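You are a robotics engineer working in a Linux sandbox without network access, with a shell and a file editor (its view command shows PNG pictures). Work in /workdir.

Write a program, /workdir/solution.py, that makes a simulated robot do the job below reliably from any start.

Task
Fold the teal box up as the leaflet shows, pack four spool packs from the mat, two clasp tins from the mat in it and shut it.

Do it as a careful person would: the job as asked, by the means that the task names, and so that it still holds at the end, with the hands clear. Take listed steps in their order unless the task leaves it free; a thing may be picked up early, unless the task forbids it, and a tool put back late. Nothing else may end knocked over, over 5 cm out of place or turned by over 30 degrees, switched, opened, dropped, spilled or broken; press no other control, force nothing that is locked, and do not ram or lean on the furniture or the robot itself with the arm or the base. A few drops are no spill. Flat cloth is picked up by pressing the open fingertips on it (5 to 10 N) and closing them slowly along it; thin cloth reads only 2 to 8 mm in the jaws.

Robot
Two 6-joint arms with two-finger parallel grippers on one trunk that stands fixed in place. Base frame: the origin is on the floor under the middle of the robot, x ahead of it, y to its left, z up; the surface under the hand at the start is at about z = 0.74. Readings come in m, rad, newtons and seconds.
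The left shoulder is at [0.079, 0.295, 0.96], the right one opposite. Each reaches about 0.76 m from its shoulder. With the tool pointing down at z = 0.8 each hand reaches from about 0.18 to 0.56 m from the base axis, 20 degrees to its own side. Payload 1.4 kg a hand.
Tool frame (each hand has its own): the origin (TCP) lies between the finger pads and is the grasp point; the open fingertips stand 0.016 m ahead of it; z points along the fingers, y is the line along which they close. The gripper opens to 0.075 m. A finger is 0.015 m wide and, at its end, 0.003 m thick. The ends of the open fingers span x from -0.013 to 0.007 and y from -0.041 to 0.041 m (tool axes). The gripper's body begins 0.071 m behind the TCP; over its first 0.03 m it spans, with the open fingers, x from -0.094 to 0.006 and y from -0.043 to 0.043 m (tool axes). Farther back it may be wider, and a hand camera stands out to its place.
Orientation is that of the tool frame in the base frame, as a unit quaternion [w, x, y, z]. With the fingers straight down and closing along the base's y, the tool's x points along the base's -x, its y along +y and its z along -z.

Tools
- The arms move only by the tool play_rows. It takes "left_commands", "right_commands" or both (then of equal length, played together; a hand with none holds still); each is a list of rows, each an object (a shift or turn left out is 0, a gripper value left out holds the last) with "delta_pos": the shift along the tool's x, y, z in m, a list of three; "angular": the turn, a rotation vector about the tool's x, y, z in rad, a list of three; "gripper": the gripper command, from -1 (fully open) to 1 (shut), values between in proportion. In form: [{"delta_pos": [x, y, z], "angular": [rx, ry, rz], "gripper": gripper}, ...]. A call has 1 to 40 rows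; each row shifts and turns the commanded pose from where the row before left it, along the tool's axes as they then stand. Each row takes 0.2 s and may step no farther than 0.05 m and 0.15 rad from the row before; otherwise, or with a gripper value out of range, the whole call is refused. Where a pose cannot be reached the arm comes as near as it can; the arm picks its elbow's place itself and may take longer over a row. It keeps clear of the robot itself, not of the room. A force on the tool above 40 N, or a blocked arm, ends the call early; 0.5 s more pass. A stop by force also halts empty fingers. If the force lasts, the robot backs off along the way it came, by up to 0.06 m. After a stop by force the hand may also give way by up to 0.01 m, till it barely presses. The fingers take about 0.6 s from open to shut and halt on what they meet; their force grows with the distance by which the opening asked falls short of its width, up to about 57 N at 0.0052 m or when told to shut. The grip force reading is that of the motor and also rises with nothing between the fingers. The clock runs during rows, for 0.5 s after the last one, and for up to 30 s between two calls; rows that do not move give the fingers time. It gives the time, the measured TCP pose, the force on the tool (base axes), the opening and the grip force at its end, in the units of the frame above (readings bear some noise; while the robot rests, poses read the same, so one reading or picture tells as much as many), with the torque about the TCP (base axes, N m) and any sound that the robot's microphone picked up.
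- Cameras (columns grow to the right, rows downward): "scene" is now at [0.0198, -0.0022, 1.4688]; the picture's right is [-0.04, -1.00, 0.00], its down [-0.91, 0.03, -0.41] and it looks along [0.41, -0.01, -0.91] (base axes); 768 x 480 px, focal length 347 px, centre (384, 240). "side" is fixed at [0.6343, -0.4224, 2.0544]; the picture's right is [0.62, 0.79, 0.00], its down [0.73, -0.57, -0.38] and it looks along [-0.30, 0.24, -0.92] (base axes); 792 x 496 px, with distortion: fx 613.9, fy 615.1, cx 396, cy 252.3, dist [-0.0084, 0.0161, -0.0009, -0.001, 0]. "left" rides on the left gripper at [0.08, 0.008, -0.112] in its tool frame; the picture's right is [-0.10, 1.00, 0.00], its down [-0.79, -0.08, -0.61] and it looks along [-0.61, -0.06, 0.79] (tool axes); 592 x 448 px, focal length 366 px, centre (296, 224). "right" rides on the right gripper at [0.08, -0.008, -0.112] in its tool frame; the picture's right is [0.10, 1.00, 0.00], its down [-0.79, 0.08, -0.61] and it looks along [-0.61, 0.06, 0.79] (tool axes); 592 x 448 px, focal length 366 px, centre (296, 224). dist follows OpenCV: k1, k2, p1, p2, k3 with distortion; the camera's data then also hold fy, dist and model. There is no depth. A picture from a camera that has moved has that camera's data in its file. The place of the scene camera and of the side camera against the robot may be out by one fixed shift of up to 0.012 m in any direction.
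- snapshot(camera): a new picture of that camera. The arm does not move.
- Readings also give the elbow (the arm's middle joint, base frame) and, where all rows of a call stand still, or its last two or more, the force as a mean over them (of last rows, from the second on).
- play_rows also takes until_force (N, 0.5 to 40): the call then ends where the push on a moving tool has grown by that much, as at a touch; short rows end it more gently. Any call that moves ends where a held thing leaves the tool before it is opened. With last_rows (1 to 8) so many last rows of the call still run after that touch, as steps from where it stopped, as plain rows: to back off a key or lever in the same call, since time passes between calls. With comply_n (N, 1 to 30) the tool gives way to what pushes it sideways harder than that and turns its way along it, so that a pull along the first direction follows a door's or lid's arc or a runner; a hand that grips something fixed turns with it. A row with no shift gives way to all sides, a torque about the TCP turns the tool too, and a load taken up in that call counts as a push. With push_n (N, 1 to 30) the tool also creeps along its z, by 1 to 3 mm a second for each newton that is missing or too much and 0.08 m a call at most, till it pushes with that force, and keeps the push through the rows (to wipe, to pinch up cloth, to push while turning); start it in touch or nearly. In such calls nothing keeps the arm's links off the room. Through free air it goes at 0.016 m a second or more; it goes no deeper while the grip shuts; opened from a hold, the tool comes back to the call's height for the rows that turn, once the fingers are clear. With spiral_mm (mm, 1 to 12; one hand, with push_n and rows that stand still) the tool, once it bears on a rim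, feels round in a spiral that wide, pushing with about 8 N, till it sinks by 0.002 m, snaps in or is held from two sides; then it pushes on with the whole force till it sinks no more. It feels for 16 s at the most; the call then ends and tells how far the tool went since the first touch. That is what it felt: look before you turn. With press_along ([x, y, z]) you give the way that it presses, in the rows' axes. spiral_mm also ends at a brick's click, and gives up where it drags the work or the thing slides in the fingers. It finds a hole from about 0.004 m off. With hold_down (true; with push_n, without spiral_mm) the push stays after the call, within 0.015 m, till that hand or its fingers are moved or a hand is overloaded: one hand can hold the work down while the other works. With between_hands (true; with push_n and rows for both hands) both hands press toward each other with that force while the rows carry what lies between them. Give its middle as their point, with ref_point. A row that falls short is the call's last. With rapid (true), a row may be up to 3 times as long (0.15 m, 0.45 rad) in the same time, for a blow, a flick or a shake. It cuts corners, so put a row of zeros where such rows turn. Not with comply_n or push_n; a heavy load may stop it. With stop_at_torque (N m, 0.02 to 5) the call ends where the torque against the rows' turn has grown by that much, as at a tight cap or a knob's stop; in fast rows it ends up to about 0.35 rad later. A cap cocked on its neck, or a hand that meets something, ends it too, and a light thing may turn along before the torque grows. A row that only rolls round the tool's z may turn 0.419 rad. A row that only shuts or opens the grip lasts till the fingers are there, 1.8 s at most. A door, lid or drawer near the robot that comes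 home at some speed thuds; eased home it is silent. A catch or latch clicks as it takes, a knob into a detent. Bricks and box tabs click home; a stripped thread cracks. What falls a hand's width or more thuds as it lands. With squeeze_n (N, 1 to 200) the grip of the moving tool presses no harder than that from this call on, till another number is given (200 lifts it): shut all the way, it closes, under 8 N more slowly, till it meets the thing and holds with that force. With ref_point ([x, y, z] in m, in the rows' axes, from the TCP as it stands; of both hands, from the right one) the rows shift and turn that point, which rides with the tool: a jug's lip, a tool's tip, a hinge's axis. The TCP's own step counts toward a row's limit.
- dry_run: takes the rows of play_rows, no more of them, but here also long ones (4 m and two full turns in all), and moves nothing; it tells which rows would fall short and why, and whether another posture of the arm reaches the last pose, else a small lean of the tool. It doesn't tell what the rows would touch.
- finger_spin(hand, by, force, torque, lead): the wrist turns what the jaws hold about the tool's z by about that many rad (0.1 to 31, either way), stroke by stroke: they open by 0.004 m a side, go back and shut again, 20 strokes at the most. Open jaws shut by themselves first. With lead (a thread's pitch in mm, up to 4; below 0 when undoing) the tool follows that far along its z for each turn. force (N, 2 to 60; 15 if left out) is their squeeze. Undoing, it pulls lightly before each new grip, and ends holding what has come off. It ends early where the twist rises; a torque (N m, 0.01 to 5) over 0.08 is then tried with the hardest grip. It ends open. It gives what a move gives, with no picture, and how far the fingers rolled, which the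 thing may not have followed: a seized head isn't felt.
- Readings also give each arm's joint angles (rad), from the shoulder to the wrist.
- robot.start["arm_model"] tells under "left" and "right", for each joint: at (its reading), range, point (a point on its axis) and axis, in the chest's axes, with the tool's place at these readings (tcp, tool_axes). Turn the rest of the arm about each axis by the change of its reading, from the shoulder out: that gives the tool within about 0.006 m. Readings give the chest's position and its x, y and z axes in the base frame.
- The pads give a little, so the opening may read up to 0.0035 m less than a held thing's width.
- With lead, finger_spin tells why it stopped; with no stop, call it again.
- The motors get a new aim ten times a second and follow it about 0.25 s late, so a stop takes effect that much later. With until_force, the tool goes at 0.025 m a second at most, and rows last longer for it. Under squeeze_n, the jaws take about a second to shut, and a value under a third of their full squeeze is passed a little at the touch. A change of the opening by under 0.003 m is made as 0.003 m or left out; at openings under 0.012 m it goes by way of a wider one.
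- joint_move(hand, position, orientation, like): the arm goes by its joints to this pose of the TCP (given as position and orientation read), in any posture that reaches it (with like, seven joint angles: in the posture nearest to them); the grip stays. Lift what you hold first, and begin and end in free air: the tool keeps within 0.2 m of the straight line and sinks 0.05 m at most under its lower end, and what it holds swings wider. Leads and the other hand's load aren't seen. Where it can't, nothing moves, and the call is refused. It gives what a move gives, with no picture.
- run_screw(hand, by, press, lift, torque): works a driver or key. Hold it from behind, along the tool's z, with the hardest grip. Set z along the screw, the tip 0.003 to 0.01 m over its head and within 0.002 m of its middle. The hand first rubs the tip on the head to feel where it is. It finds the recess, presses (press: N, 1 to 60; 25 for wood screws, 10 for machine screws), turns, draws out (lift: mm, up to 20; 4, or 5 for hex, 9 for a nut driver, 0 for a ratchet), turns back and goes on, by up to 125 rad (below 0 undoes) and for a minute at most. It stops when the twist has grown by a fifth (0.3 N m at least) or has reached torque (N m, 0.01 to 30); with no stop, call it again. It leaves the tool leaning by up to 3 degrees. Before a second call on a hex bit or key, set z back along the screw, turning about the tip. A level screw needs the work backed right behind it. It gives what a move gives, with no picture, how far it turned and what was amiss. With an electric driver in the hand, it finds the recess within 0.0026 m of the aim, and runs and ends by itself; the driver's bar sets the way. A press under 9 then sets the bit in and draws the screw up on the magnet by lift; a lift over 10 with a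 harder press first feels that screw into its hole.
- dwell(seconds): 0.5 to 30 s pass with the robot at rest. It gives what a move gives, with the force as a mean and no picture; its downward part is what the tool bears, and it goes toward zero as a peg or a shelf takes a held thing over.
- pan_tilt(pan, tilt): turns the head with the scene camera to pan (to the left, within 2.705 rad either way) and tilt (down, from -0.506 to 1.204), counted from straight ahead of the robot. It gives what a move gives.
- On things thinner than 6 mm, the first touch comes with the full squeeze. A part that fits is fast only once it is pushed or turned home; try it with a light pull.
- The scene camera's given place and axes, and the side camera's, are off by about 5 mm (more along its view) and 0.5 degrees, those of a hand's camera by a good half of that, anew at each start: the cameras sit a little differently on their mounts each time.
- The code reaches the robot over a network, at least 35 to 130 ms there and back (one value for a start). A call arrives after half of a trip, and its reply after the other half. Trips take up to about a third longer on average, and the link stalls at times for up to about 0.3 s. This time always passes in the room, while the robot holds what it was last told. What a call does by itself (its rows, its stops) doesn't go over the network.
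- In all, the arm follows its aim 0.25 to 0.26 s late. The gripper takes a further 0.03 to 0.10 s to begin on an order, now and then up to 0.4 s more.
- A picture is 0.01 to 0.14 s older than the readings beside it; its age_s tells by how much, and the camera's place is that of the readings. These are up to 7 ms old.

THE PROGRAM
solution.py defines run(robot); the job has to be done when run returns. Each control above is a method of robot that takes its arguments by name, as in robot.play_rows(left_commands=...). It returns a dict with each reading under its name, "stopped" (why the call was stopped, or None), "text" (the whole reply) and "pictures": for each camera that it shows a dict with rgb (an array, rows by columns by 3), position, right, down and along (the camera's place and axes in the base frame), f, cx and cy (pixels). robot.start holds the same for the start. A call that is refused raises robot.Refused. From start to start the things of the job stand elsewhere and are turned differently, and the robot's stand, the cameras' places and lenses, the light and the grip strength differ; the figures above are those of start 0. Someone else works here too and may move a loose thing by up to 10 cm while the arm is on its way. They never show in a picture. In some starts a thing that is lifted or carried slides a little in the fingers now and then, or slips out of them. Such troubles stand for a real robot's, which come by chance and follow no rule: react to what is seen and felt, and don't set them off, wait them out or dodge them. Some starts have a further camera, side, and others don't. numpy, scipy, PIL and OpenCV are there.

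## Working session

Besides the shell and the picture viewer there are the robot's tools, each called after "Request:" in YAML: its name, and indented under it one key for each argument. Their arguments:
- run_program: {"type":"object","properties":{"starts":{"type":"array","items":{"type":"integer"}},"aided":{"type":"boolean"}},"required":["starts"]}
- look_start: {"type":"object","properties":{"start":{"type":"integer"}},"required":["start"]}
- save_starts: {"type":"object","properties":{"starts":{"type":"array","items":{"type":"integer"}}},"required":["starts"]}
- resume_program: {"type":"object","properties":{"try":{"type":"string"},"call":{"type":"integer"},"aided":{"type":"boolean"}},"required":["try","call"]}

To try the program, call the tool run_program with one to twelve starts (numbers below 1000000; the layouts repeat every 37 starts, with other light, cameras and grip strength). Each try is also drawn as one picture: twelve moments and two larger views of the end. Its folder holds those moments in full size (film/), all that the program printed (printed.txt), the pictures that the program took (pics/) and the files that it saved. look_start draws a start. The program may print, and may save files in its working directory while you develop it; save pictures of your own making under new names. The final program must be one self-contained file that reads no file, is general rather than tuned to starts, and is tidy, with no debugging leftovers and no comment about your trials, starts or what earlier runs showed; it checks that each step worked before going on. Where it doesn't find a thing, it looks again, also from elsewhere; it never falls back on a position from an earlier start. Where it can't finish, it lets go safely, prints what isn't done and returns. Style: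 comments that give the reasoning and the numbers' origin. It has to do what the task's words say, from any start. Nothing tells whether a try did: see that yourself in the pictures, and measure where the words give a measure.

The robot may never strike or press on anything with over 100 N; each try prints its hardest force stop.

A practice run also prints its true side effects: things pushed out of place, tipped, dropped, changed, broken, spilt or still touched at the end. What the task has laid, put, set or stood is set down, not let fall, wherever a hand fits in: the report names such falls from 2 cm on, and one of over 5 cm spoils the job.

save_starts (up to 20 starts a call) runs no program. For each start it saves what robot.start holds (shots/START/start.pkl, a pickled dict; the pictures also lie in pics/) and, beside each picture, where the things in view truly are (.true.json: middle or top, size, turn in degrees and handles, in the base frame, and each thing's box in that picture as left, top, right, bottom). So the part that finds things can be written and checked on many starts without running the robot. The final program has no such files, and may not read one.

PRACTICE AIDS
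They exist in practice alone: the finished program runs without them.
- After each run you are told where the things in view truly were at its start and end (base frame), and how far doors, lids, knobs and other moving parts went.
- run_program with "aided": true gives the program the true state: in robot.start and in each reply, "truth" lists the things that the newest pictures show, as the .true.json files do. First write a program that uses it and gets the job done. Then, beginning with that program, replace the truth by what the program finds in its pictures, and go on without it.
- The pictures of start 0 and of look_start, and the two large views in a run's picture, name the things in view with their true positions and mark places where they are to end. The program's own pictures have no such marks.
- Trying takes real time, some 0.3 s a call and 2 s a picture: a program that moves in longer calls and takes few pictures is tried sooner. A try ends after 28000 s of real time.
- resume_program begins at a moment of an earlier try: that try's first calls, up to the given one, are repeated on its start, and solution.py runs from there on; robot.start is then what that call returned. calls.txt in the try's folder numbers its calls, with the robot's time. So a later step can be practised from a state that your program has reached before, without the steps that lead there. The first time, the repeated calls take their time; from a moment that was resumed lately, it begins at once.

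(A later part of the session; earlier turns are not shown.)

```bash
cd /workdir; ls dev; cat dev/k0.py dev/l1.py
```

```text
base0.py
e1.py
e2.py
e3.py
e4.py
e5.py
e6.py
geo.py
k0.py
kin.py
l1.py
m0.py
mon.py
rect.py
summ.py
t0.py
t1.py
t2.py
t3.py
t4.py
t5.py
import numpy as np, cv2, pickle, time
from scipy.spatial.transform import Rotation as Rot
D=np.radians
def quat_R(q): return Rot.from_quat([q[1], q[2], q[3], q[0]]).as_matrix()
def Rx(a): c,s=np.cos(a),np.sin(a); return np.array([[1,0,0],[0,c,-s],[0,s,c]])
def Ry(a): c,s=np.cos(a),np.sin(a); return np.array([[c,0,s],[0,1,0],[-s,0,c]])
def Rz(a): c,s=np.cos(a),np.sin(a); return np.array([[c,-s,0],[s,c,0],[0,0,1]])
def rotvec(R): return Rot.from_matrix(R).as_rotvec()
def expm(v): return Rot.from_rotvec(v).as_matrix()
DOWN = np.array([[-1.,0,0],[0,1,0],[0,0,-1]])
BASE={'left':np.array([0.06,0.3,0.96]),'right':np.array([0.06,-0.3,0.96])}
TOOL0=np.array([[0,0,1.],[0,1,0],[-1,0,0]])
QLO=np.array([-2.58,-1.535,0.035-np.pi/2,-1.535,-1.535,-2.059]); QHI=np.array([2.58,2.059,3.054-np.pi/2,1.535,1.535,2.059])
def fk(h,q,full=False):
    R1=Rz(q[0]); p2=BASE[h]+R1@[0.02,0,0]; R2=R1@Ry(q[1]); p3=p2+R2@[0,0,0.264]
    R3=R2@Ry(q[2]); p4=p3+R3@[0.245,0,0.06]; R4=R3@Ry(q[3]); p5=p4+R4@[0.074,0,0]
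    R5=R4@Rz(q[4]); R6=R5@Rx(q[5]); p=p5+R6@[0.1663,0,-0.044]
    if full: return p,R6@TOOL0,np.array([BASE[h],p2,p3,p4,p5,p5]),np.array([R1[:,2],R1[:,1],R1[:,1],R1[:,1],R4[:,2],R5[:,0]])
    return p,R6@TOOL0
def jac(h,q):
    p,R,P,A=fk(h,q,True); return np.vstack([np.cross(A,p-P).T,A.T])
L2=np.hypot(0.245,0.06); A2=np.arctan2(0.06,0.245)
def ik(h,p,R):
    w=p-R@[0.044,0,0.1663]-BASE[h]; q1=np.arctan2(w[1],w[0]); M=Rz(-q1)@R@TOOL0.T
    z=M[:,0]; q5=np.arcsin(np.clip(z[1],-1,1)); pitch=np.arctan2(-z[2],z[0])
    if pitch<-np.pi/2: pitch+=2*np.pi
    N=Rz(-q5)@Ry(-pitch)@M; q6=np.arctan2(N[2,1],N[1,1])
    r=np.hypot(w[0],w[1])-0.02-0.074*np.cos(pitch); zz=w[2]+0.074*np.sin(pitch); d=np.hypot(r,zz)
    c=(0.264**2+d*d-L2*L2)/(2*0.264*d)
    if abs(c)>1: return None
    q2=np.arctan2(r,zz)-np.arccos(c)
    er,ez=r-0.264*np.sin(q2),zz-0.264*np.cos(q2); f=np.arctan2(-ez,er)+A2
    return np.array([q1,q2,f-q2,pitch-f,q5,q6])
def qread(h,r):
    a=r[h+'_joint angles']; s=1 if h=='right' else -1
    return np.array([s*a[0],a[1],a[3]-np.pi/2,a[4],-s*(a[5]-np.pi/2),s*a[6]])

FRIC=np.array([0.0085,0.022,0.020,0.021,0.020,0.014])
MR={'left':expm([-0.4966,-0.5472,1.6017]),'right':expm([-0.5334,-0.4836,1.4156])}
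MT={'left':np.array([0.08,0.0078,-0.1115]),'right':np.array([0.08,-0.0078,-0.1115])}
SAG=np.array([0,0.0012,0.001,0.006,0.011,0]); LASH=np.array([0.0035,0.0005,0.0003,0.001,0.0028,0.0015])
TIP=0.016; ZT=0.74
def gtorque(h,q):
    p,R,P,A=fk(h,q,True)
    com=np.array([(P[1]+P[2])/2,(P[2]+P[3])/2,(P[3]+P[4])/2,P[4],P[4]+R[:,2]*0.07]); m=np.array([1.2,0.9,0.45,0.4,0.7])*9.8
    out=np.zeros(6)
    for j in range(6):
        k=max(0,j-1); d=(m[k:,None]*(com[k:]-P[j])).sum(0); out[j]=A[j,1]*d[0]-A[j,0]*d[1]
    return out
class Arm:
    def __init__(s,h,r):
        s.h=h; s.dq=np.zeros(6); s.shift=np.zeros(3); s.mr=np.zeros(3); s.mt=np.zeros(3); s.dir=np.zeros(6); s.bias=np.zeros(6)
        s.read(r); s.cmd=(np.array(r[h+'_position']),quat_R(r[h+'_orientation'])); s.qdes=s.q.copy(); s.gap=s.gap_now
        s.goal=s.pose()
    def read(s,r):
        h=s.h; s.q=qread(h,r); s.gap_now=r[h+'_finger_gap']; s.F=np.array(r[h+'_wrist_force']); s.gf=r[h+'_gripper_force']
        for _ in range(1):
            p,R=fk(h,s.q); J=jac(h,s.q); e=np.r_[np.array(r[h+'_position'])-p,rotvec(quat_R(r[h+'_orientation'])@R.T)]
            W=1/np.array([1e-4]*3+[1e-3]*3)**2; s.q=s.q+np.linalg.solve(J.T@(J*W[:,None])+np.eye(6)/5e-4**2,J.T@(W*e))
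    def true_of(s,q,d):
        p,R=fk(s.h,q+s.dq+SAG*gtorque(s.h,q)-LASH*d); return p+s.shift+R[:,2]*TIP,R
    def pose(s): return s.true_of(s.q,s.dir)
    def solve(s,p,R):
        q=ik(s.h,p-s.shift-R[:,2]*TIP,R)
        if q is None: return None
        q=q-s.dq; return q-SAG*gtorque(s.h,q)
    def row(s,q,gap,ff=1.0):
        s.dir=np.clip(s.dir+(q-s.qdes)/0.003,-1,1); s.qdes=q
        p,R=fk(s.h,np.clip(q+(FRIC*ff+LASH)*s.dir+s.bias,QLO,QHI)); p0,R0=s.cmd
        d=R0.T@(p-p0); a=rotvec(R0.T@R); k=min(1,0.0495/(np.linalg.norm(d)+1e-9),0.148/(np.linalg.norm(a)+1e-9))
        d,a=d*k,a*k; s.cmd=(p0+R0@d,R0@expm(a)); s.gap=gap
        return {'delta_pos':d.tolist(),'angular':a.tolist(),'gripper':float(np.clip(1-2*gap/0.075,-1,1))}
class Bot:
    def __init__(s,robot):
        s.r=robot; s.last=robot.start; s.arm={h:Arm(h,robot.start) for h in('left','right')}; s.L=s.arm['left']; s.R=s.arm['right']; s.n=0
    def play(s,Q,**kw):
        n=max(len(v) for v in Q.values())
        for i0 in range(0,n,40):
            a={h+'_commands':[s.arm[h].row(*v[min(i,len(v)-1)]) for i in range(i0,min(n,i0+40))] for h,v in Q.items()}
            s.last=r=s.r.play_rows(**a,**kw); s.n+=1
            for A in s.arm.values(): A.read(r)
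            odd=[(k,v) for k,v in r.items() if k not in KNOWN and 'allow a turn' not in k and not k.startswith(('left_','right_'))]
            if r['stopped'] or odd: print('   !',r['stopped'],odd)
            if r['stopped'] or any('reach' in k for k,v in odd):
                for h in Q:
                    A=s.arm[h]; A.cmd=fk(h,A.q); A.qdes=A.q.copy(); A.goal=A.pose(); A.dir[:]=0
                return False
        return True
    def line(s,h,pts,v=0.015,w=0.09,gv=0.006):
        A=s.arm[h]; p0,R0=A.goal; g0=A.gap; out=[]
        for t in pts:
            p,R=np.array(t[0],float),t[1]; g=t[2] if len(t)>2 else g0; a=rotvec(R0.T@R)
            n=max(1,int(np.ceil(max(np.linalg.norm(p-p0)/v,np.linalg.norm(a)/w,abs(g-g0)/gv)-1e-6)))
            for i in range(1,n+1):
                q=A.solve(p0+(p-p0)*i/n,R0@expm(a*i/n))
                if q is None or (q<QLO).any() or (q>QHI).any(): raise RuntimeError(f'unreachable {h} {p} {q}')
                out.append((q,g0+(g-g0)*i/n))
            p0,R0,g0=p,R,g
        A.goal=(p0,R0); return out
    def go(s,left=None,right=None,v=0.015,w=0.09,gv=0.006,**kw):
        Q={h:s.line(h,t if isinstance(t,list) else [t],v,w,gv) for h,t in(('left',left),('right',right)) if t is not None}
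        return s.play({h:x+[x[-1]] for h,x in Q.items()},**kw)
    def jgo(s,left=None,right=None):
        Q={}
        for h,t in(('left',left),('right',right)):
            if t is None: continue
            A=s.arm[h]; q=t if isinstance(t,np.ndarray) else A.solve(np.array(t[0],float),t[1]); g=t[2] if not isinstance(t,np.ndarray) and len(t)>2 else A.gap
            if q is None or (q<QLO).any() or (q>QHI).any(): raise RuntimeError(f'unreachable {h} {t} {q}')
            tw=jac(h,(q+A.qdes)/2)@(q-A.qdes); n=int(max(np.linalg.norm(tw[:3])/0.025,np.linalg.norm(tw[3:])/0.09))+3
            Q[h]=[(A.qdes+(q-A.qdes)*min(1,i/(n-1)),g) for i in range(1,n+1)]; A.goal=A.true_of(q,0*q); A.bias[:]=0
        return s.play(Q)
    def trim(s,*hs,n=2):
        for _ in range(n):
            Q={}
            for h in hs:
                A=s.arm[h]; e=A.qdes+LASH*A.dir-A.q; use=np.abs(e)>np.array([.001,.0012,.0012,.003,.003,.005])
                if not use.any(): continue
                A.bias+=np.where(use,e,0); A.dir=np.where(use,np.sign(e),A.dir); Q[h]=[(A.qdes,A.gap)]*2
            if Q: s.play(Q)
    def snap(s,c): s.n+=1; return s.r.snapshot(camera=c)['pictures'][c]
    def truth(s):
        T={t['name'][9:]:t for t in s.last.get('truth',[]) if t['name'].startswith('teal box')}
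        b=T.get('',{}); return f"box {b.get('centre')} {b.get('yaw')} t{b.get('tilt')} "+' '.join(f"{''.join(w[0] for w in k.split())}={t['now']:.0f}" for k,t in sorted(T.items()) if 'now' in t and abs(t['now'])>0.5)
    def say(s,tag,h):
        A=s.arm[h]; p,R=A.pose(); print(s.n,tag,'err',((p-A.goal[0])*1000).round(1),np.degrees(rotvec(R@A.goal[1].T)).round(1),'z %.1f gap %.1f gf %.1f'%((p[2]-ZT)*1000,A.gap_now*1000,A.gf),'F',A.F,s.truth())
KNOWN={'stops so far','stopped','text','clock','chest position','chest axes','head pan, tilt','truth','pictures'}
PARK={'left':np.array([0.6,0.1,0,1.4,0,0]),'right':np.array([-0.7,0.1,0,1.4,0,0])}
def cal9(b):
    b.R.dq=D([0.15,-1.3,0.3,-5.93,0.42,-2.74]); b.R.shift=np.array([-22.4,0,0.7])/1000; b.R.mr=D([-0.46,0.24,0.18]); b.R.mt=np.array([-0.4,-3.2,0.3])/1000
    b.L.dq=D([0.51,-0.17,-0.2,-0.15,-2.22,-6.05]); b.L.shift=np.array([0.3,7.4,2.1])/1000; b.L.mr=D([-0.04,0.07,-0.01]); b.L.mt=np.array([-3.4,1,2.1])/1000
    for A in b.arm.values(): A.goal=A.pose()
def tool(z,x):
    z=np.array(z,float); z/=np.linalg.norm(z); x=np.array(x,float); x-=z*(x@z); x/=np.linalg.norm(x); return np.array([x,np.cross(z,x),z]).T
class Frame:
    def __init__(s,x,y,a): s.o=np.array([x,y,ZT]); s.R=Rz(a); s.u,s.v,s.z=s.R.T
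    def p(s,u,v,z): return s.o+s.R@[u,v,z]
def true_frame(b):
    t=[t for t in b.last['truth'] if t['name']=='teal box'][0]; return Frame(t['centre'][0],t['centre'][1],D(t['yaw']-180))
```

```bash
cd /workdir; cat dev/m0.py dev/e6.py dev/mon.py; ls runs; ls start0/pics
```

```text
exec(open('/workdir/dev/k0.py').read())
np.set_printoptions(precision=4,suppress=True,linewidth=200)
HALF=np.array([(0.0355,0.1973),(0.038,0.2002),(0.069,0.2002),(0.071,0.1973),(0.0906,0.1973),(0.0935,0.1463),(0.0935,0.1400),(0.098,0.1400),(0.098,0.092),(0.0965,0.0845),(0.0995,0.0845),(0.0995,0.1424),(0.1375,0.1424),(0.1475,0.124),(0.1475,0.0835),(0.1495,0.0835),
 (0.1495,-0.0835),(0.1475,-0.0835),(0.1475,-0.124),(0.1375,-0.1424),(0.0995,-0.1424),(0.0995,-0.0845),(0.0965,-0.0845),(0.0965,-0.14),(0.093,-0.14),(0.093,-0.146),(0.101,-0.1474),(0.110,-0.153),(0.1194,-0.164),(0.1367,-0.1946),(0.1367,-0.2778),(0.093,-0.295),(0.093,-0.303),(0.0876,-0.303),(0.0757,-0.3473)])
OUT=np.vstack([HALF,HALF[::-1]*[-1,1]])
SLOTS=[np.array([(s*0.035,0.0772),(s*0.0715,0.0772),(s*0.0715,0.082),(s*0.035,0.082)])[::-s] for s in (1,-1)]
def cam_R(c): return np.array([c['right'],c['down'],c['along']]).T
def project(c,P,R=None,t=None):
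    R=cam_R(c) if R is None else R; t=c['position'] if t is None else t
    X=(P-t)@R; z=np.maximum(X[...,2],1e-3); return np.stack([c['cx']-0.5+c['f']*X[...,0]/z,c['cy']-0.5+c['f']*X[...,1]/z],-1)
def tealness(rgb):
    a=rgb.astype(np.float32); return (a[...,1]+a[...,2])/2-a[...,0]
def toworld(uv,pose,z=0.743):
    c,s=np.cos(pose[2]),np.sin(pose[2]); return np.c_[pose[0]+c*uv[:,0]-s*uv[:,1],pose[1]+s*uv[:,0]+c*uv[:,1],np.full(len(uv),z)]
def samples(polys,step=0.004):
    P=[];N=[];I=[]
    for k,poly in enumerate(polys):
        for i in range(len(poly)):
            a,b=poly[i],poly[(i+1)%len(poly)]; L=np.linalg.norm(b-a); n=int(L/step)
            for j in range(n):
                P.append(a+(b-a)*(j+.5)/n); d=(b-a)/L; N.append([-d[1],d[0]]); I.append((k,i))
    return np.array(P),np.array(N),np.array(I)
def search(T,V,px,nrm,rng,thr=8):
    s=np.arange(-rng-3,rng+3.01,0.5); X=px[:,None]+nrm[:,None]*s[None,:,None]; X=X.astype(np.float32)
    t=cv2.remap(T,X[...,0],X[...,1],cv2.INTER_LINEAR,borderValue=np.nan); v=cv2.remap(V,X[...,0],X[...,1],cv2.INTER_LINEAR)
    g=np.nan_to_num(t[:,4:-8]-t[:,8:-4],nan=0); g=np.where(v[:,12:]>0,g,0); ss=s[6:-6]
    k=np.argmax(g*np.exp(-(ss/rng)**2*0.5),1).clip(1,len(ss)-2); i=np.arange(len(k)); a,b,c=g[i,k-1],g[i,k],g[i,k+1]
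    off=ss[k]+0.5*np.clip(0.5*(a-c)/np.minimum(a-2*b+c,-1e-6),-1,1)
    return off,b>thr
def fitcam(c,pose,P2,N2,R=None,t=None,ranges=(40,40,25,15,8,4,3,3)):
    T=cv2.GaussianBlur(tealness(c['rgb']),(0,0),0.7); V=((c['rgb'][...,0]>95)|(T>15)).astype(np.float32)
    R=cam_R(c) if R is None else R; u,_,vt=np.linalg.svd(R); R=u@vt; t=c['position'].copy() if t is None else t
    P=toworld(P2,pose); Pn=toworld(P2+N2*1e-4,pose); Pt=toworld(P2+N2[:,::-1]*[1,-1]*1e-4,pose); x=np.zeros(6); R0,t0=R,t
    for rg in ranges:
        px=project(c,P,R,t); tn=project(c,Pt,R,t)-px; n=tn[:,::-1]*[1,-1]; n/=np.linalg.norm(n,axis=1)[:,None]; n*=np.sign(((project(c,Pn,R,t)-px)*n).sum(1))[:,None]
        off,ok=search(T,V,px.clip(-1000,2000),n,rg); ok&=((P-t)@R)[:,2]>0.02
        tg=px+n*off[:,None]
        for it in range(5):
            f=lambda x:((project(c,P,R0@expm(x[:3]),t0+x[3:])-tg)*n).sum(1)
            r=f(x); J=np.array([(f(x+np.eye(6)[i]*1e-5)-r)/1e-5 for i in range(6)]).T
            sg=max(0.5,rg/4); w=ok/(1+(r/sg)**2)/sg**2*0.2; L=np.diag(1/np.array([.06]*3+[.015]*3)**2)
            Hh=J.T@(J*w[:,None])+L; x=x-np.linalg.solve(Hh,J.T@(w*r)+L@x)
        R,t=R0@expm(x[:3]),t0+x[3:]
    r=f(x); return R,t,r,ok,np.linalg.inv(Hh),tg
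def run(robot):
    np.set_printoptions(precision=4,suppress=True,linewidth=200)
    b=Bot(robot); cal9(b)
    b.jgo(left=PARK['left'],right=PARK['right']); robot.pan_tilt(pan=-0.2,tilt=1.0); b.snap('scene')
    B=true_frame(b)
    R=Rz(D(10))@DOWN
    b.jgo(right=(B.p(0.05,0,0.03),R,0.075)); b.go(right=(B.p(0.05,0,-0.006),R),v=0.005)
    b.go(right=(B.p(-0.03,-0.0,-0.006),R),v=0.008); b.go(right=(B.p(-0.03,-0.0,0.05),R)); b.say('dragged','right')
    b.jgo(right=PARK['right']); b.snap('scene'); B=true_frame(b)
    Rl=Rz(D(-60))@Ry(D(-25))@DOWN
    b.jgo(left=(B.p(-0.02,0.065,0.03),Rl,0.075)); b.go(left=(B.p(-0.02,0.065,0.003),Rl),v=0.005); b.go(left=(B.p(-0.02,0.065,-0.008),Rl),v=0.005); b.say('hold','left')
    for tilt,over in ((-12,0.012),(0,0.012),(10,0.012)):
        print('tilt',tilt,over)
        R=expm(B.v*D(tilt))@tool(-B.z,-B.u)
        def P(u,z): return (B.p(u,-0.06,z)-R[:,0]*0.004,R,0.0)
        b.jgo(right=P(0.160,0.03)); b.go(right=P(0.160,0.0),v=0.005); b.say('down','right')
        b.go(right=P(0.1495-over,0.0),v=0.004); b.say('push','right')
        for th in (5,12,22):
            b.go(right=P(0.0965+0.053*np.cos(D(th))-over,0.053*np.sin(D(th))),v=0.003); b.say(f'th {th}','right')
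        b.snap('right')
        b.go(right=P(0.165,0.02)); b.say('off','right')
import sys,glob,cv2,numpy as np
# usage: mon.py run cam(s) [first last] [cols] -> view/a.png
run=glob.glob(f'/workdir/runs/{sys.argv[1]}*')[0]; cams=sys.argv[2].split(',')
a,b=(int(sys.argv[3]),int(sys.argv[4])) if len(sys.argv)>4 else (1,9999); cols=int(sys.argv[5]) if len(sys.argv)>5 else 3
fs=[f for f in sorted(glob.glob(run+'/pics/*.png')) if f.split('_')[-1][:-4] in cams and a<=int(f.split('/')[-1].split('_')[0])<=b]
w=min(592,1776//cols); h=int(w*448/592); ims=[]
for f in fs:
    im=cv2.imread(f)
    if 'scene' in f: im=im[110:362,218:551]
    if 'side' in f: im=im[150:440,240:623]
    im=cv2.resize(im,(w,h),interpolation=cv2.INTER_CUBIC if im.shape[1]<w else cv2.INTER_AREA); cv2.putText(im,f.split('/')[-1][:-4],(3,16),0,0.55,(0,255,255),2); ims.append(im)
while len(ims)%cols: ims.append(ims[0]*0)
cv2.imwrite('/workdir/view/a.png',np.vstack([np.hstack(ims[i:i+cols]) for i in range(0,len(ims),cols)])); print(len(fs))
003_start0
004_start0
005_start1
005_start2
006_start9
007_start9
008_start9
009_start9
010_start9
011_start9
012_start9
013_start9
000_left.json
000_left.png
000_right.json
000_right.png
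000_scene.json
000_scene.png
000_side.json
000_side.png
```

View /workdir/start0/pics/000_scene.png

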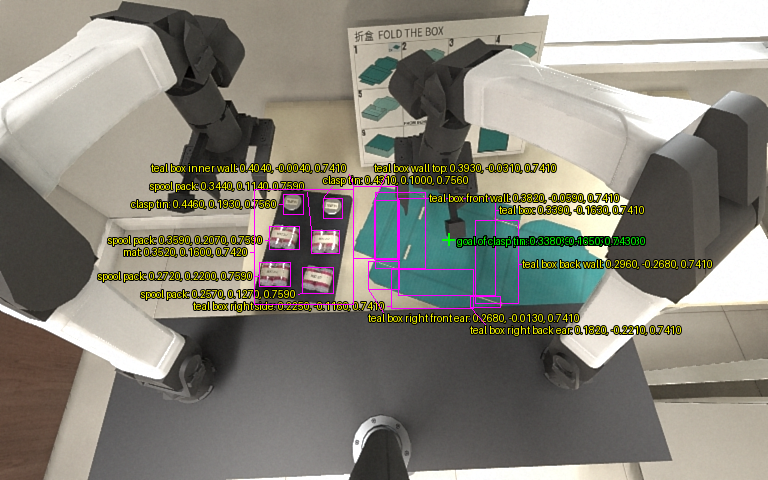

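View /workdir/start0/pics/000_side.png

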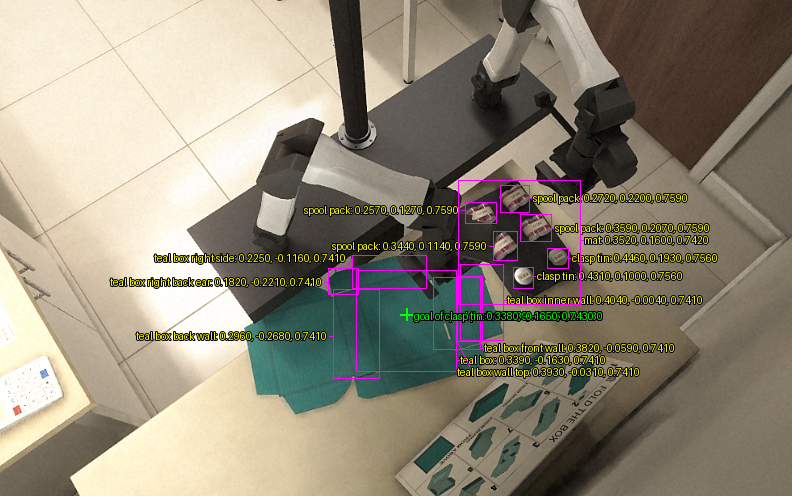

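```bash
cd /workdir; cat dev/summ.py; python3 - <<'E'
import json
t=json.load(open('shots/9/pics/000_scene.true.json')) if __import__('os').path.exists('shots/9/pics/000_scene.true.json') else None
import glob
print(glob.glob('shots/9/*')+glob.glob('shots/9/pics/*'))
if t:
    for x in (t if isinstance(t,list) else t['things']): print(x)
E
```

```text
import json,pickle,glob,numpy as np
for s in range(37):
    st=pickle.load(open(f'shots/{s}/start.pkl','rb'))
    th={}
    L=[]
    for f in glob.glob(f'shots/{s}/pics/*.true.json'):
        for t in json.load(open(f))['things']:
            key=(t['name'],tuple(t.get('centre',t.get('top',[]))))
            th[key]=t
    names=[k[0] for k in th]
    b=[t for t in th.values() if t['name']=='teal box'][0]
    m=[t for t in th.values() if t['name']=='mat']
    ins=[t for t in th.values() if t['name']=='teal box inside']
    other=sorted(set(n for n in names if not n.startswith('teal') and n not in('mat','spool pack','clasp tin')))
    sp=[t for t in th.values() if t['name']=='spool pack']
    c=np.array([t['centre'] for t in th.values() if t['name'] in('spool pack','clasp tin')])
    print(s,int('side' in st['pictures']),b['centre'],b['size'][:2],b['yaw'],ins[0]['size'] if ins else None,'items x',c[:,0].min(),c[:,0].max(),'y',c[:,1].min(),c[:,1].max(),sp[0]['size'],names.count('spool pack'),names.count('clasp tin'),other,st['chest position'][2])
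['shots/9/start.pkl', 'shots/9/pics', 'shots/9/pics/000_scene.png', 'shots/9/pics/000_left.json', 'shots/9/pics/000_left.png', 'shots/9/pics/000_side.true.json', 'shots/9/pics/000_scene.json', 'shots/9/pics/000_scene.true.json', 'shots/9/pics/000_right.true.json', 'shots/9/pics/000_right.png', 'shots/9/pics/000_left.true.json', 'shots/9/pics/000_side.json', 'shots/9/pics/000_right.json', 'shots/9/pics/000_side.png']
{'name': 'teal box', 'centre': [0.397, -0.143, 0.741], 'size': [0.193, 0.173, 0.003], 'yaw': -173.0, 'tilt': 0, 'foot_top_z': [0.74, 0.743], 'box': [395, 195, 490, 287]}
{'name': 'spool pack', 'centre': [0.456, 0.171, 0.759], 'size': [0.058, 0.044, 0.029], 'yaw': -85.0, 'tilt': 0, 'foot_top_z': [0.745, 0.774], 'box': [268, 211, 297, 239]}
{'name': 'teal box inside', 'top': [0.397, -0.145, 0.743], 'size': [0.166, 0.136], 'yaw': -173.0}
{'name': 'spool pack', 'centre': [0.368, 0.173, 0.759], 'size': [0.058, 0.044, 0.029], 'yaw': -96.0, 'tilt': 0, 'foot_top_z': [0.745, 0.774], 'box': [265, 250, 297, 277]}
{'name': 'spool pack', 'centre': [0.371, 0.267, 0.759], 'size': [0.058, 0.044, 0.029], 'yaw': -87.0, 'tilt': 0, 'foot_top_z': [0.745, 0.774], 'box': [217, 253, 248, 281]}
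{'name': 'spool pack', 'centre': [0.459, 0.265, 0.759], 'size': [0.058, 0.044, 0.029], 'yaw': -93.0, 'tilt': 0, 'foot_top_z': [0.745, 0.774], 'box': [222, 216, 253, 241]}
{'name': 'clasp tin', 'centre': [0.544, 0.169, 0.756], 'size': [0.043, 0.043, 0.023], 'yaw': -91.0, 'tilt': 0, 'foot_top_z': [0.745, 0.768], 'box': [274, 180, 295, 201]}
{'name': 'clasp tin', 'centre': [0.547, 0.263, 0.756], 'size': [0.043, 0.043, 0.023], 'yaw': -91.0, 'tilt': 0, 'foot_top_z': [0.745, 0.768], 'box': [230, 183, 252, 204]}
{'name': 'teal box right front ear', 'centre': [0.262, -0.046, 0.741], 'handles': [[0.263, -0.023, 0.741]], 'moves': 'turns', 'axis': [0.99, 0.12, 0.0], 'pivot': [0.264, -0.075, 0.741], 'now': -0.0, 'shut_open': [90.0, 0.0], 'box': [378, 294, 414, 320]}
{'name': 'teal box wall top', 'centre': [0.38, -0.001, 0.741], 'moves': 'turns', 'axis': [0.99, 0.12, 0.0], 'pivot': [0.381, -0.004, 0.741], 'now': -0.0, 'shut_open': [90.0, 0.0], 'box': [365, 244, 379, 296]}
{'name': 'teal box front wall', 'centre': [0.384, -0.03, 0.741], 'moves': 'turns', 'axis': [0.99, 0.12, 0.0], 'pivot': [0.387, -0.057, 0.741], 'now': -0.0, 'shut_open': [90.0, 0.0], 'box': [368, 243, 404, 298]}
{'name': 'teal box inner wall', 'centre': [0.377, 0.028, 0.741], 'handles': [[0.375, 0.046, 0.741]], 'moves': 'turns', 'axis': [0.99, 0.12, 0.0], 'pivot': [0.38, 0.002, 0.741], 'now': -0.0, 'shut_open': [90.0, 0.0], 'box': [335, 216, 376, 301]}
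{'name': 'teal box right side', 'centre': [0.275, -0.157, 0.741], 'moves': 'turns', 'axis': [-0.12, 0.99, 0.0], 'pivot': [0.301, -0.154, 0.741], 'now': 0.0, 'shut_open': [90.0, 0.0], 'box': [413, 274, 498, 317]}
{'name': 'mat', 'centre': [0.457, 0.218, 0.742], 'size': [0.176, 0.27, 0.005], 'yaw': -91.0, 'tilt': 0, 'foot_top_z': [0.74, 0.745], 'box': [213, 176, 305, 294]}
{'name': 'teal box right back ear', 'centre': [0.288, -0.269, 0.741], 'handles': [[0.295, -0.291, 0.741]], 'moves': 'turns', 'axis': [-0.99, -0.12, 0.0], 'pivot': [0.284, -0.24, 0.741], 'now': 0.0, 'shut_open': [90.0, 0.0], 'box': [489, 269, 525, 297]}
{'name': 'teal box left front ear', 'centre': [0.506, -0.017, 0.741], 'handles': [[0.493, 0.004, 0.741]], 'moves': 'turns', 'axis': [0.99, 0.12, 0.0], 'pivot': [0.51, -0.046, 0.741], 'now': -0.0, 'shut_open': [90.0, 0.0]}
```

```bash
cd /workdir; ls -la view; cat dev/e5.py; cat runs/013_start9/printed.txt | head -30; cat runs/012_start9/printed.txt | head -60
```

```text
total 3140
drwxr-xr-x 2 agent agent    4096 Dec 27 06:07 .
drwxr-xr-x 8 agent agent    4096 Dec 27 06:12 ..
-rw-r--r-- 1 agent agent 1347097 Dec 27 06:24 a.png
-rw-r--r-- 1 agent agent 1210901 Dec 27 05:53 b.png
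-rw-r--r-- 1 agent agent  643224 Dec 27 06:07 res.pkl
def run(robot):
    np.set_printoptions(precision=4,suppress=True,linewidth=200)
    b=Bot(robot); cal9(b)
    b.jgo(left=PARK['left'],right=PARK['right']); robot.pan_tilt(pan=-0.2,tilt=1.0); b.snap('scene')
    B=true_frame(b)
    b.jgo(left=(B.p(-0.09,0.22,0.10),tool([0.1,-1,-0.9],[0,1,-1]),0.075))
    R0=tool(-B.z,-B.v)
    def pose(uo,zo,g,dz):
        t=np.arcsin((zo-0.003)/(g+0.003))
        R=expm(B.v*t)@R0; yin=R[:,1]*np.sign(R[:,1]@B.u)
        return (B.p(uo,0,zo+dz)+yin*(g+0.003)/2,R,g)
    def arc(th,g,dz=-0.010): return pose(-0.0965-0.053*np.cos(D(th)),0.053*np.sin(D(th))-0.001,g,dz)
    b.jgo(right=pose(-0.153,-0.001,0.075,0.03)); b.say('above','right')
    b.go(right=pose(-0.153,-0.001,0.075,0.0),v=0.005); b.say('touch','right')
    b.go(right=pose(-0.153,-0.001,0.075,-0.01),v=0.005); b.say('press','right')
    g=0.066
    while g>0.055:
        b.go(right=arc(0,g),gv=0.003); b.say('shut','right')
        if b.R.gf>3: break
        g-=0.003
    b.snap('right')
    b.go(right=[arc(8,g-0.003)],w=0.04); b.say('8','right')
    b.go(right=[arc(18,g-0.003)],w=0.04); b.say('18','right')
    b.go(right=[arc(30,g-0.006)],w=0.04); b.say('30','right'); b.snap('right'); b.snap('left')
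    b.go(right=[arc(40,g-0.006)],w=0.04); b.say('40','right')
    b.go(right=[arc(40,0.066)]); b.say('let go','right'); b.snap('right')
    robot.dwell(seconds=3)
    b.go(right=pose(-0.153,-0.001,0.075,0.05)); b.say('up','right'); b.snap('right'); b.snap('left')
6 dragged err [ 0.5 -2.8 -1.4] [-1.1 -0.   0.1] z 48.6 gap 75.0 gf 0.1 F [-0.5 -1.2 -4.4] box [0.367, -0.147, 0.742] -172.0 t0 
11 hold err [-2.6 -2.6 13.1] [-0.3 -0.5 -0.7] z 5.1 gap 74.8 gf 0.1 F [-1.1  2.2 10.6] box [0.368, -0.149, 0.741] -172.0 t0 
tilt -12 0.012
13 down err [-0.6  2.3  2.9] [-0.4 -0.2  0.2] z 3.7 gap 0.0 gf 39.8 F [1.7 0.9 2.8] box [0.368, -0.149, 0.741] -172.0 t0 
14 push err [15.5  2.6 -0.7] [-0.2 -3.6  0.2] z 0.1 gap 0.0 gf 39.7 F [14.6  2.9 -2.7] box [0.367, -0.151, 0.741] -173.0 t0 
15 th 5 err [13.8  0.6 -3.9] [-0.8 -3.2  0.1] z 1.5 gap 0.0 gf 40.0 F [10.4  1.3 -4.4] box [0.367, -0.152, 0.742] -173.0 t0 ls=2
16 th 12 err [-7.  -5.9 -7.9] [-2.1  1.2 -0.1] z 3.9 gap 0.0 gf 40.4 F [ 8.2  0.7 -4.3] box [0.366, -0.152, 0.741] -173.0 t0 ls=1
17 th 22 err [-6.  -5.7 -8.3] [-2.1  1.2 -0. ] z 12.4 gap 0.0 gf 39.8 F [ 9.7  2.8 -3. ] box [0.366, -0.152, 0.741] -173.0 t0 ls=1
19 off err [ 9.2 -4.7 10.9] [-1.1 -2.1 -0.6] z 31.7 gap 0.0 gf 40.3 F [-6.7 -1.6  2.1] box [0.366, -0.152, 0.741] -173.0 t0 ls=1
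tilt 0 0.012
Traceback (most recent call last):
  File "solution.py", line 154, in run
    b.jgo(right=P(0.160,0.03)); b.go(right=P(0.160,0.0),v=0.005); b.say('down','right')
    ~~~~~^^^^^^^^^^^^^^^^^^^^^
  File "solution.py", line 108, in jgo
    if q is None or (q<QLO).any() or (q>QHI).any(): raise RuntimeError(f'unreachable {h} {t} {q}')
                                                    ^^^^^^^^^^^^^^^^^^^^^^^^^^^^^^^^^^^^^^^^^^^^^^
RuntimeError: unreachable right (array([ 0.5378, -0.1836,  0.77  ]), array([[-0.9903, -0.1392,  0.    ],
       [-0.1392,  0.9903,  0.    ],
       [ 0.    ,  0.    , -1.    ]]), 0.0) None
4 above err [-3.5 -2.6 -2.8] [-0.6  0.3  0.1] z 28.2 gap 75.0 gf 0.0 F [1.  0.1 3.7] box [0.397, -0.143, 0.741] -173.0 t0 
5 touch err [-3.6 -3.1  1.1] [-0.7  0.4  0.2] z 2.1 gap 75.0 gf 0.1 F [-0.6  0.2  8.7] box [0.397, -0.143, 0.741] -173.0 t0 
6 press err [-3.9 -2.8 11.2] [-0.7  0.4  0.2] z 2.2 gap 74.8 gf 0.0 F [-1.7  0.  18.6] box [0.397, -0.143, 0.741] -173.0 t0 
7 shut err [-5.9 -2.5 10.2] [-1.   1.1  0.6] z 1.2 gap 66.7 gf 1.9 F [2.  1.5 9.2] box [0.395, -0.143, 0.741] -173.0 t0 
8 shut err [-4.3 -2.7 10.3] [-0.8  0.9  0.4] z 1.3 gap 62.7 gf 0.1 F [3.7 2.7 9. ] box [0.394, -0.143, 0.741] -173.0 t0 
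9 shut err [-3.9 -2.6 10.4] [-0.7  0.9  0.2] z 1.4 gap 59.8 gf 0.7 F [3.6 3.9 9.8] box [0.393, -0.143, 0.741] -173.0 t0 
10 shut err [-4.1 -2.6 10.4] [-0.9  1.1 -0. ] z 1.4 gap 57.0 gf 0.6 F [3.9 2.5 8.6] box [0.393, -0.143, 0.741] -173.0 t0 
12 8 err [-2.1 -2.1 10.2] [-0.9  0.5  0. ] z 4.9 gap 51.5 gf 3.7 F [-8.8 -0.9 10.9] box [0.395, -0.143, 0.741] -173.0 t0 rs=7
13 18 err [-2.8 -2.2 10.5] [-1.   0.8 -0.7] z 9.7 gap 50.6 gf 0.1 F [-6.  -1.8  9.3] box [0.395, -0.143, 0.741] -173.0 t0 
14 30 err [-1.2 -2.1 11.6] [-0.8  0.6 -0.6] z 15.8 gap 47.3 gf 0.1 F [-6.9 -2.4  6.1] box [0.394, -0.143, 0.741] -173.0 t0 
17 40 err [-1.4 -1.9 12.1] [-0.5  0.8 -0.6] z 20.2 gap 47.3 gf 0.0 F [-6.7 -3.   6.1] box [0.394, -0.143, 0.741] -173.0 t0 
18 let go err [-19.8  -4.1  12.6] [-1.5  4.4 -1. ] z 20.6 gap 65.3 gf 0.0 F [5.9 3.3 1.5] box [0.394, -0.143, 0.741] -173.0 t0 
20 up err [-1.6 -2.2 -0.8] [-0.2  0.2  0.2] z 50.2 gap 75.0 gf 0.0 F [ 4.9  3.1 -0.5] box [0.396, -0.144, 0.741] -173.0 t0 
```

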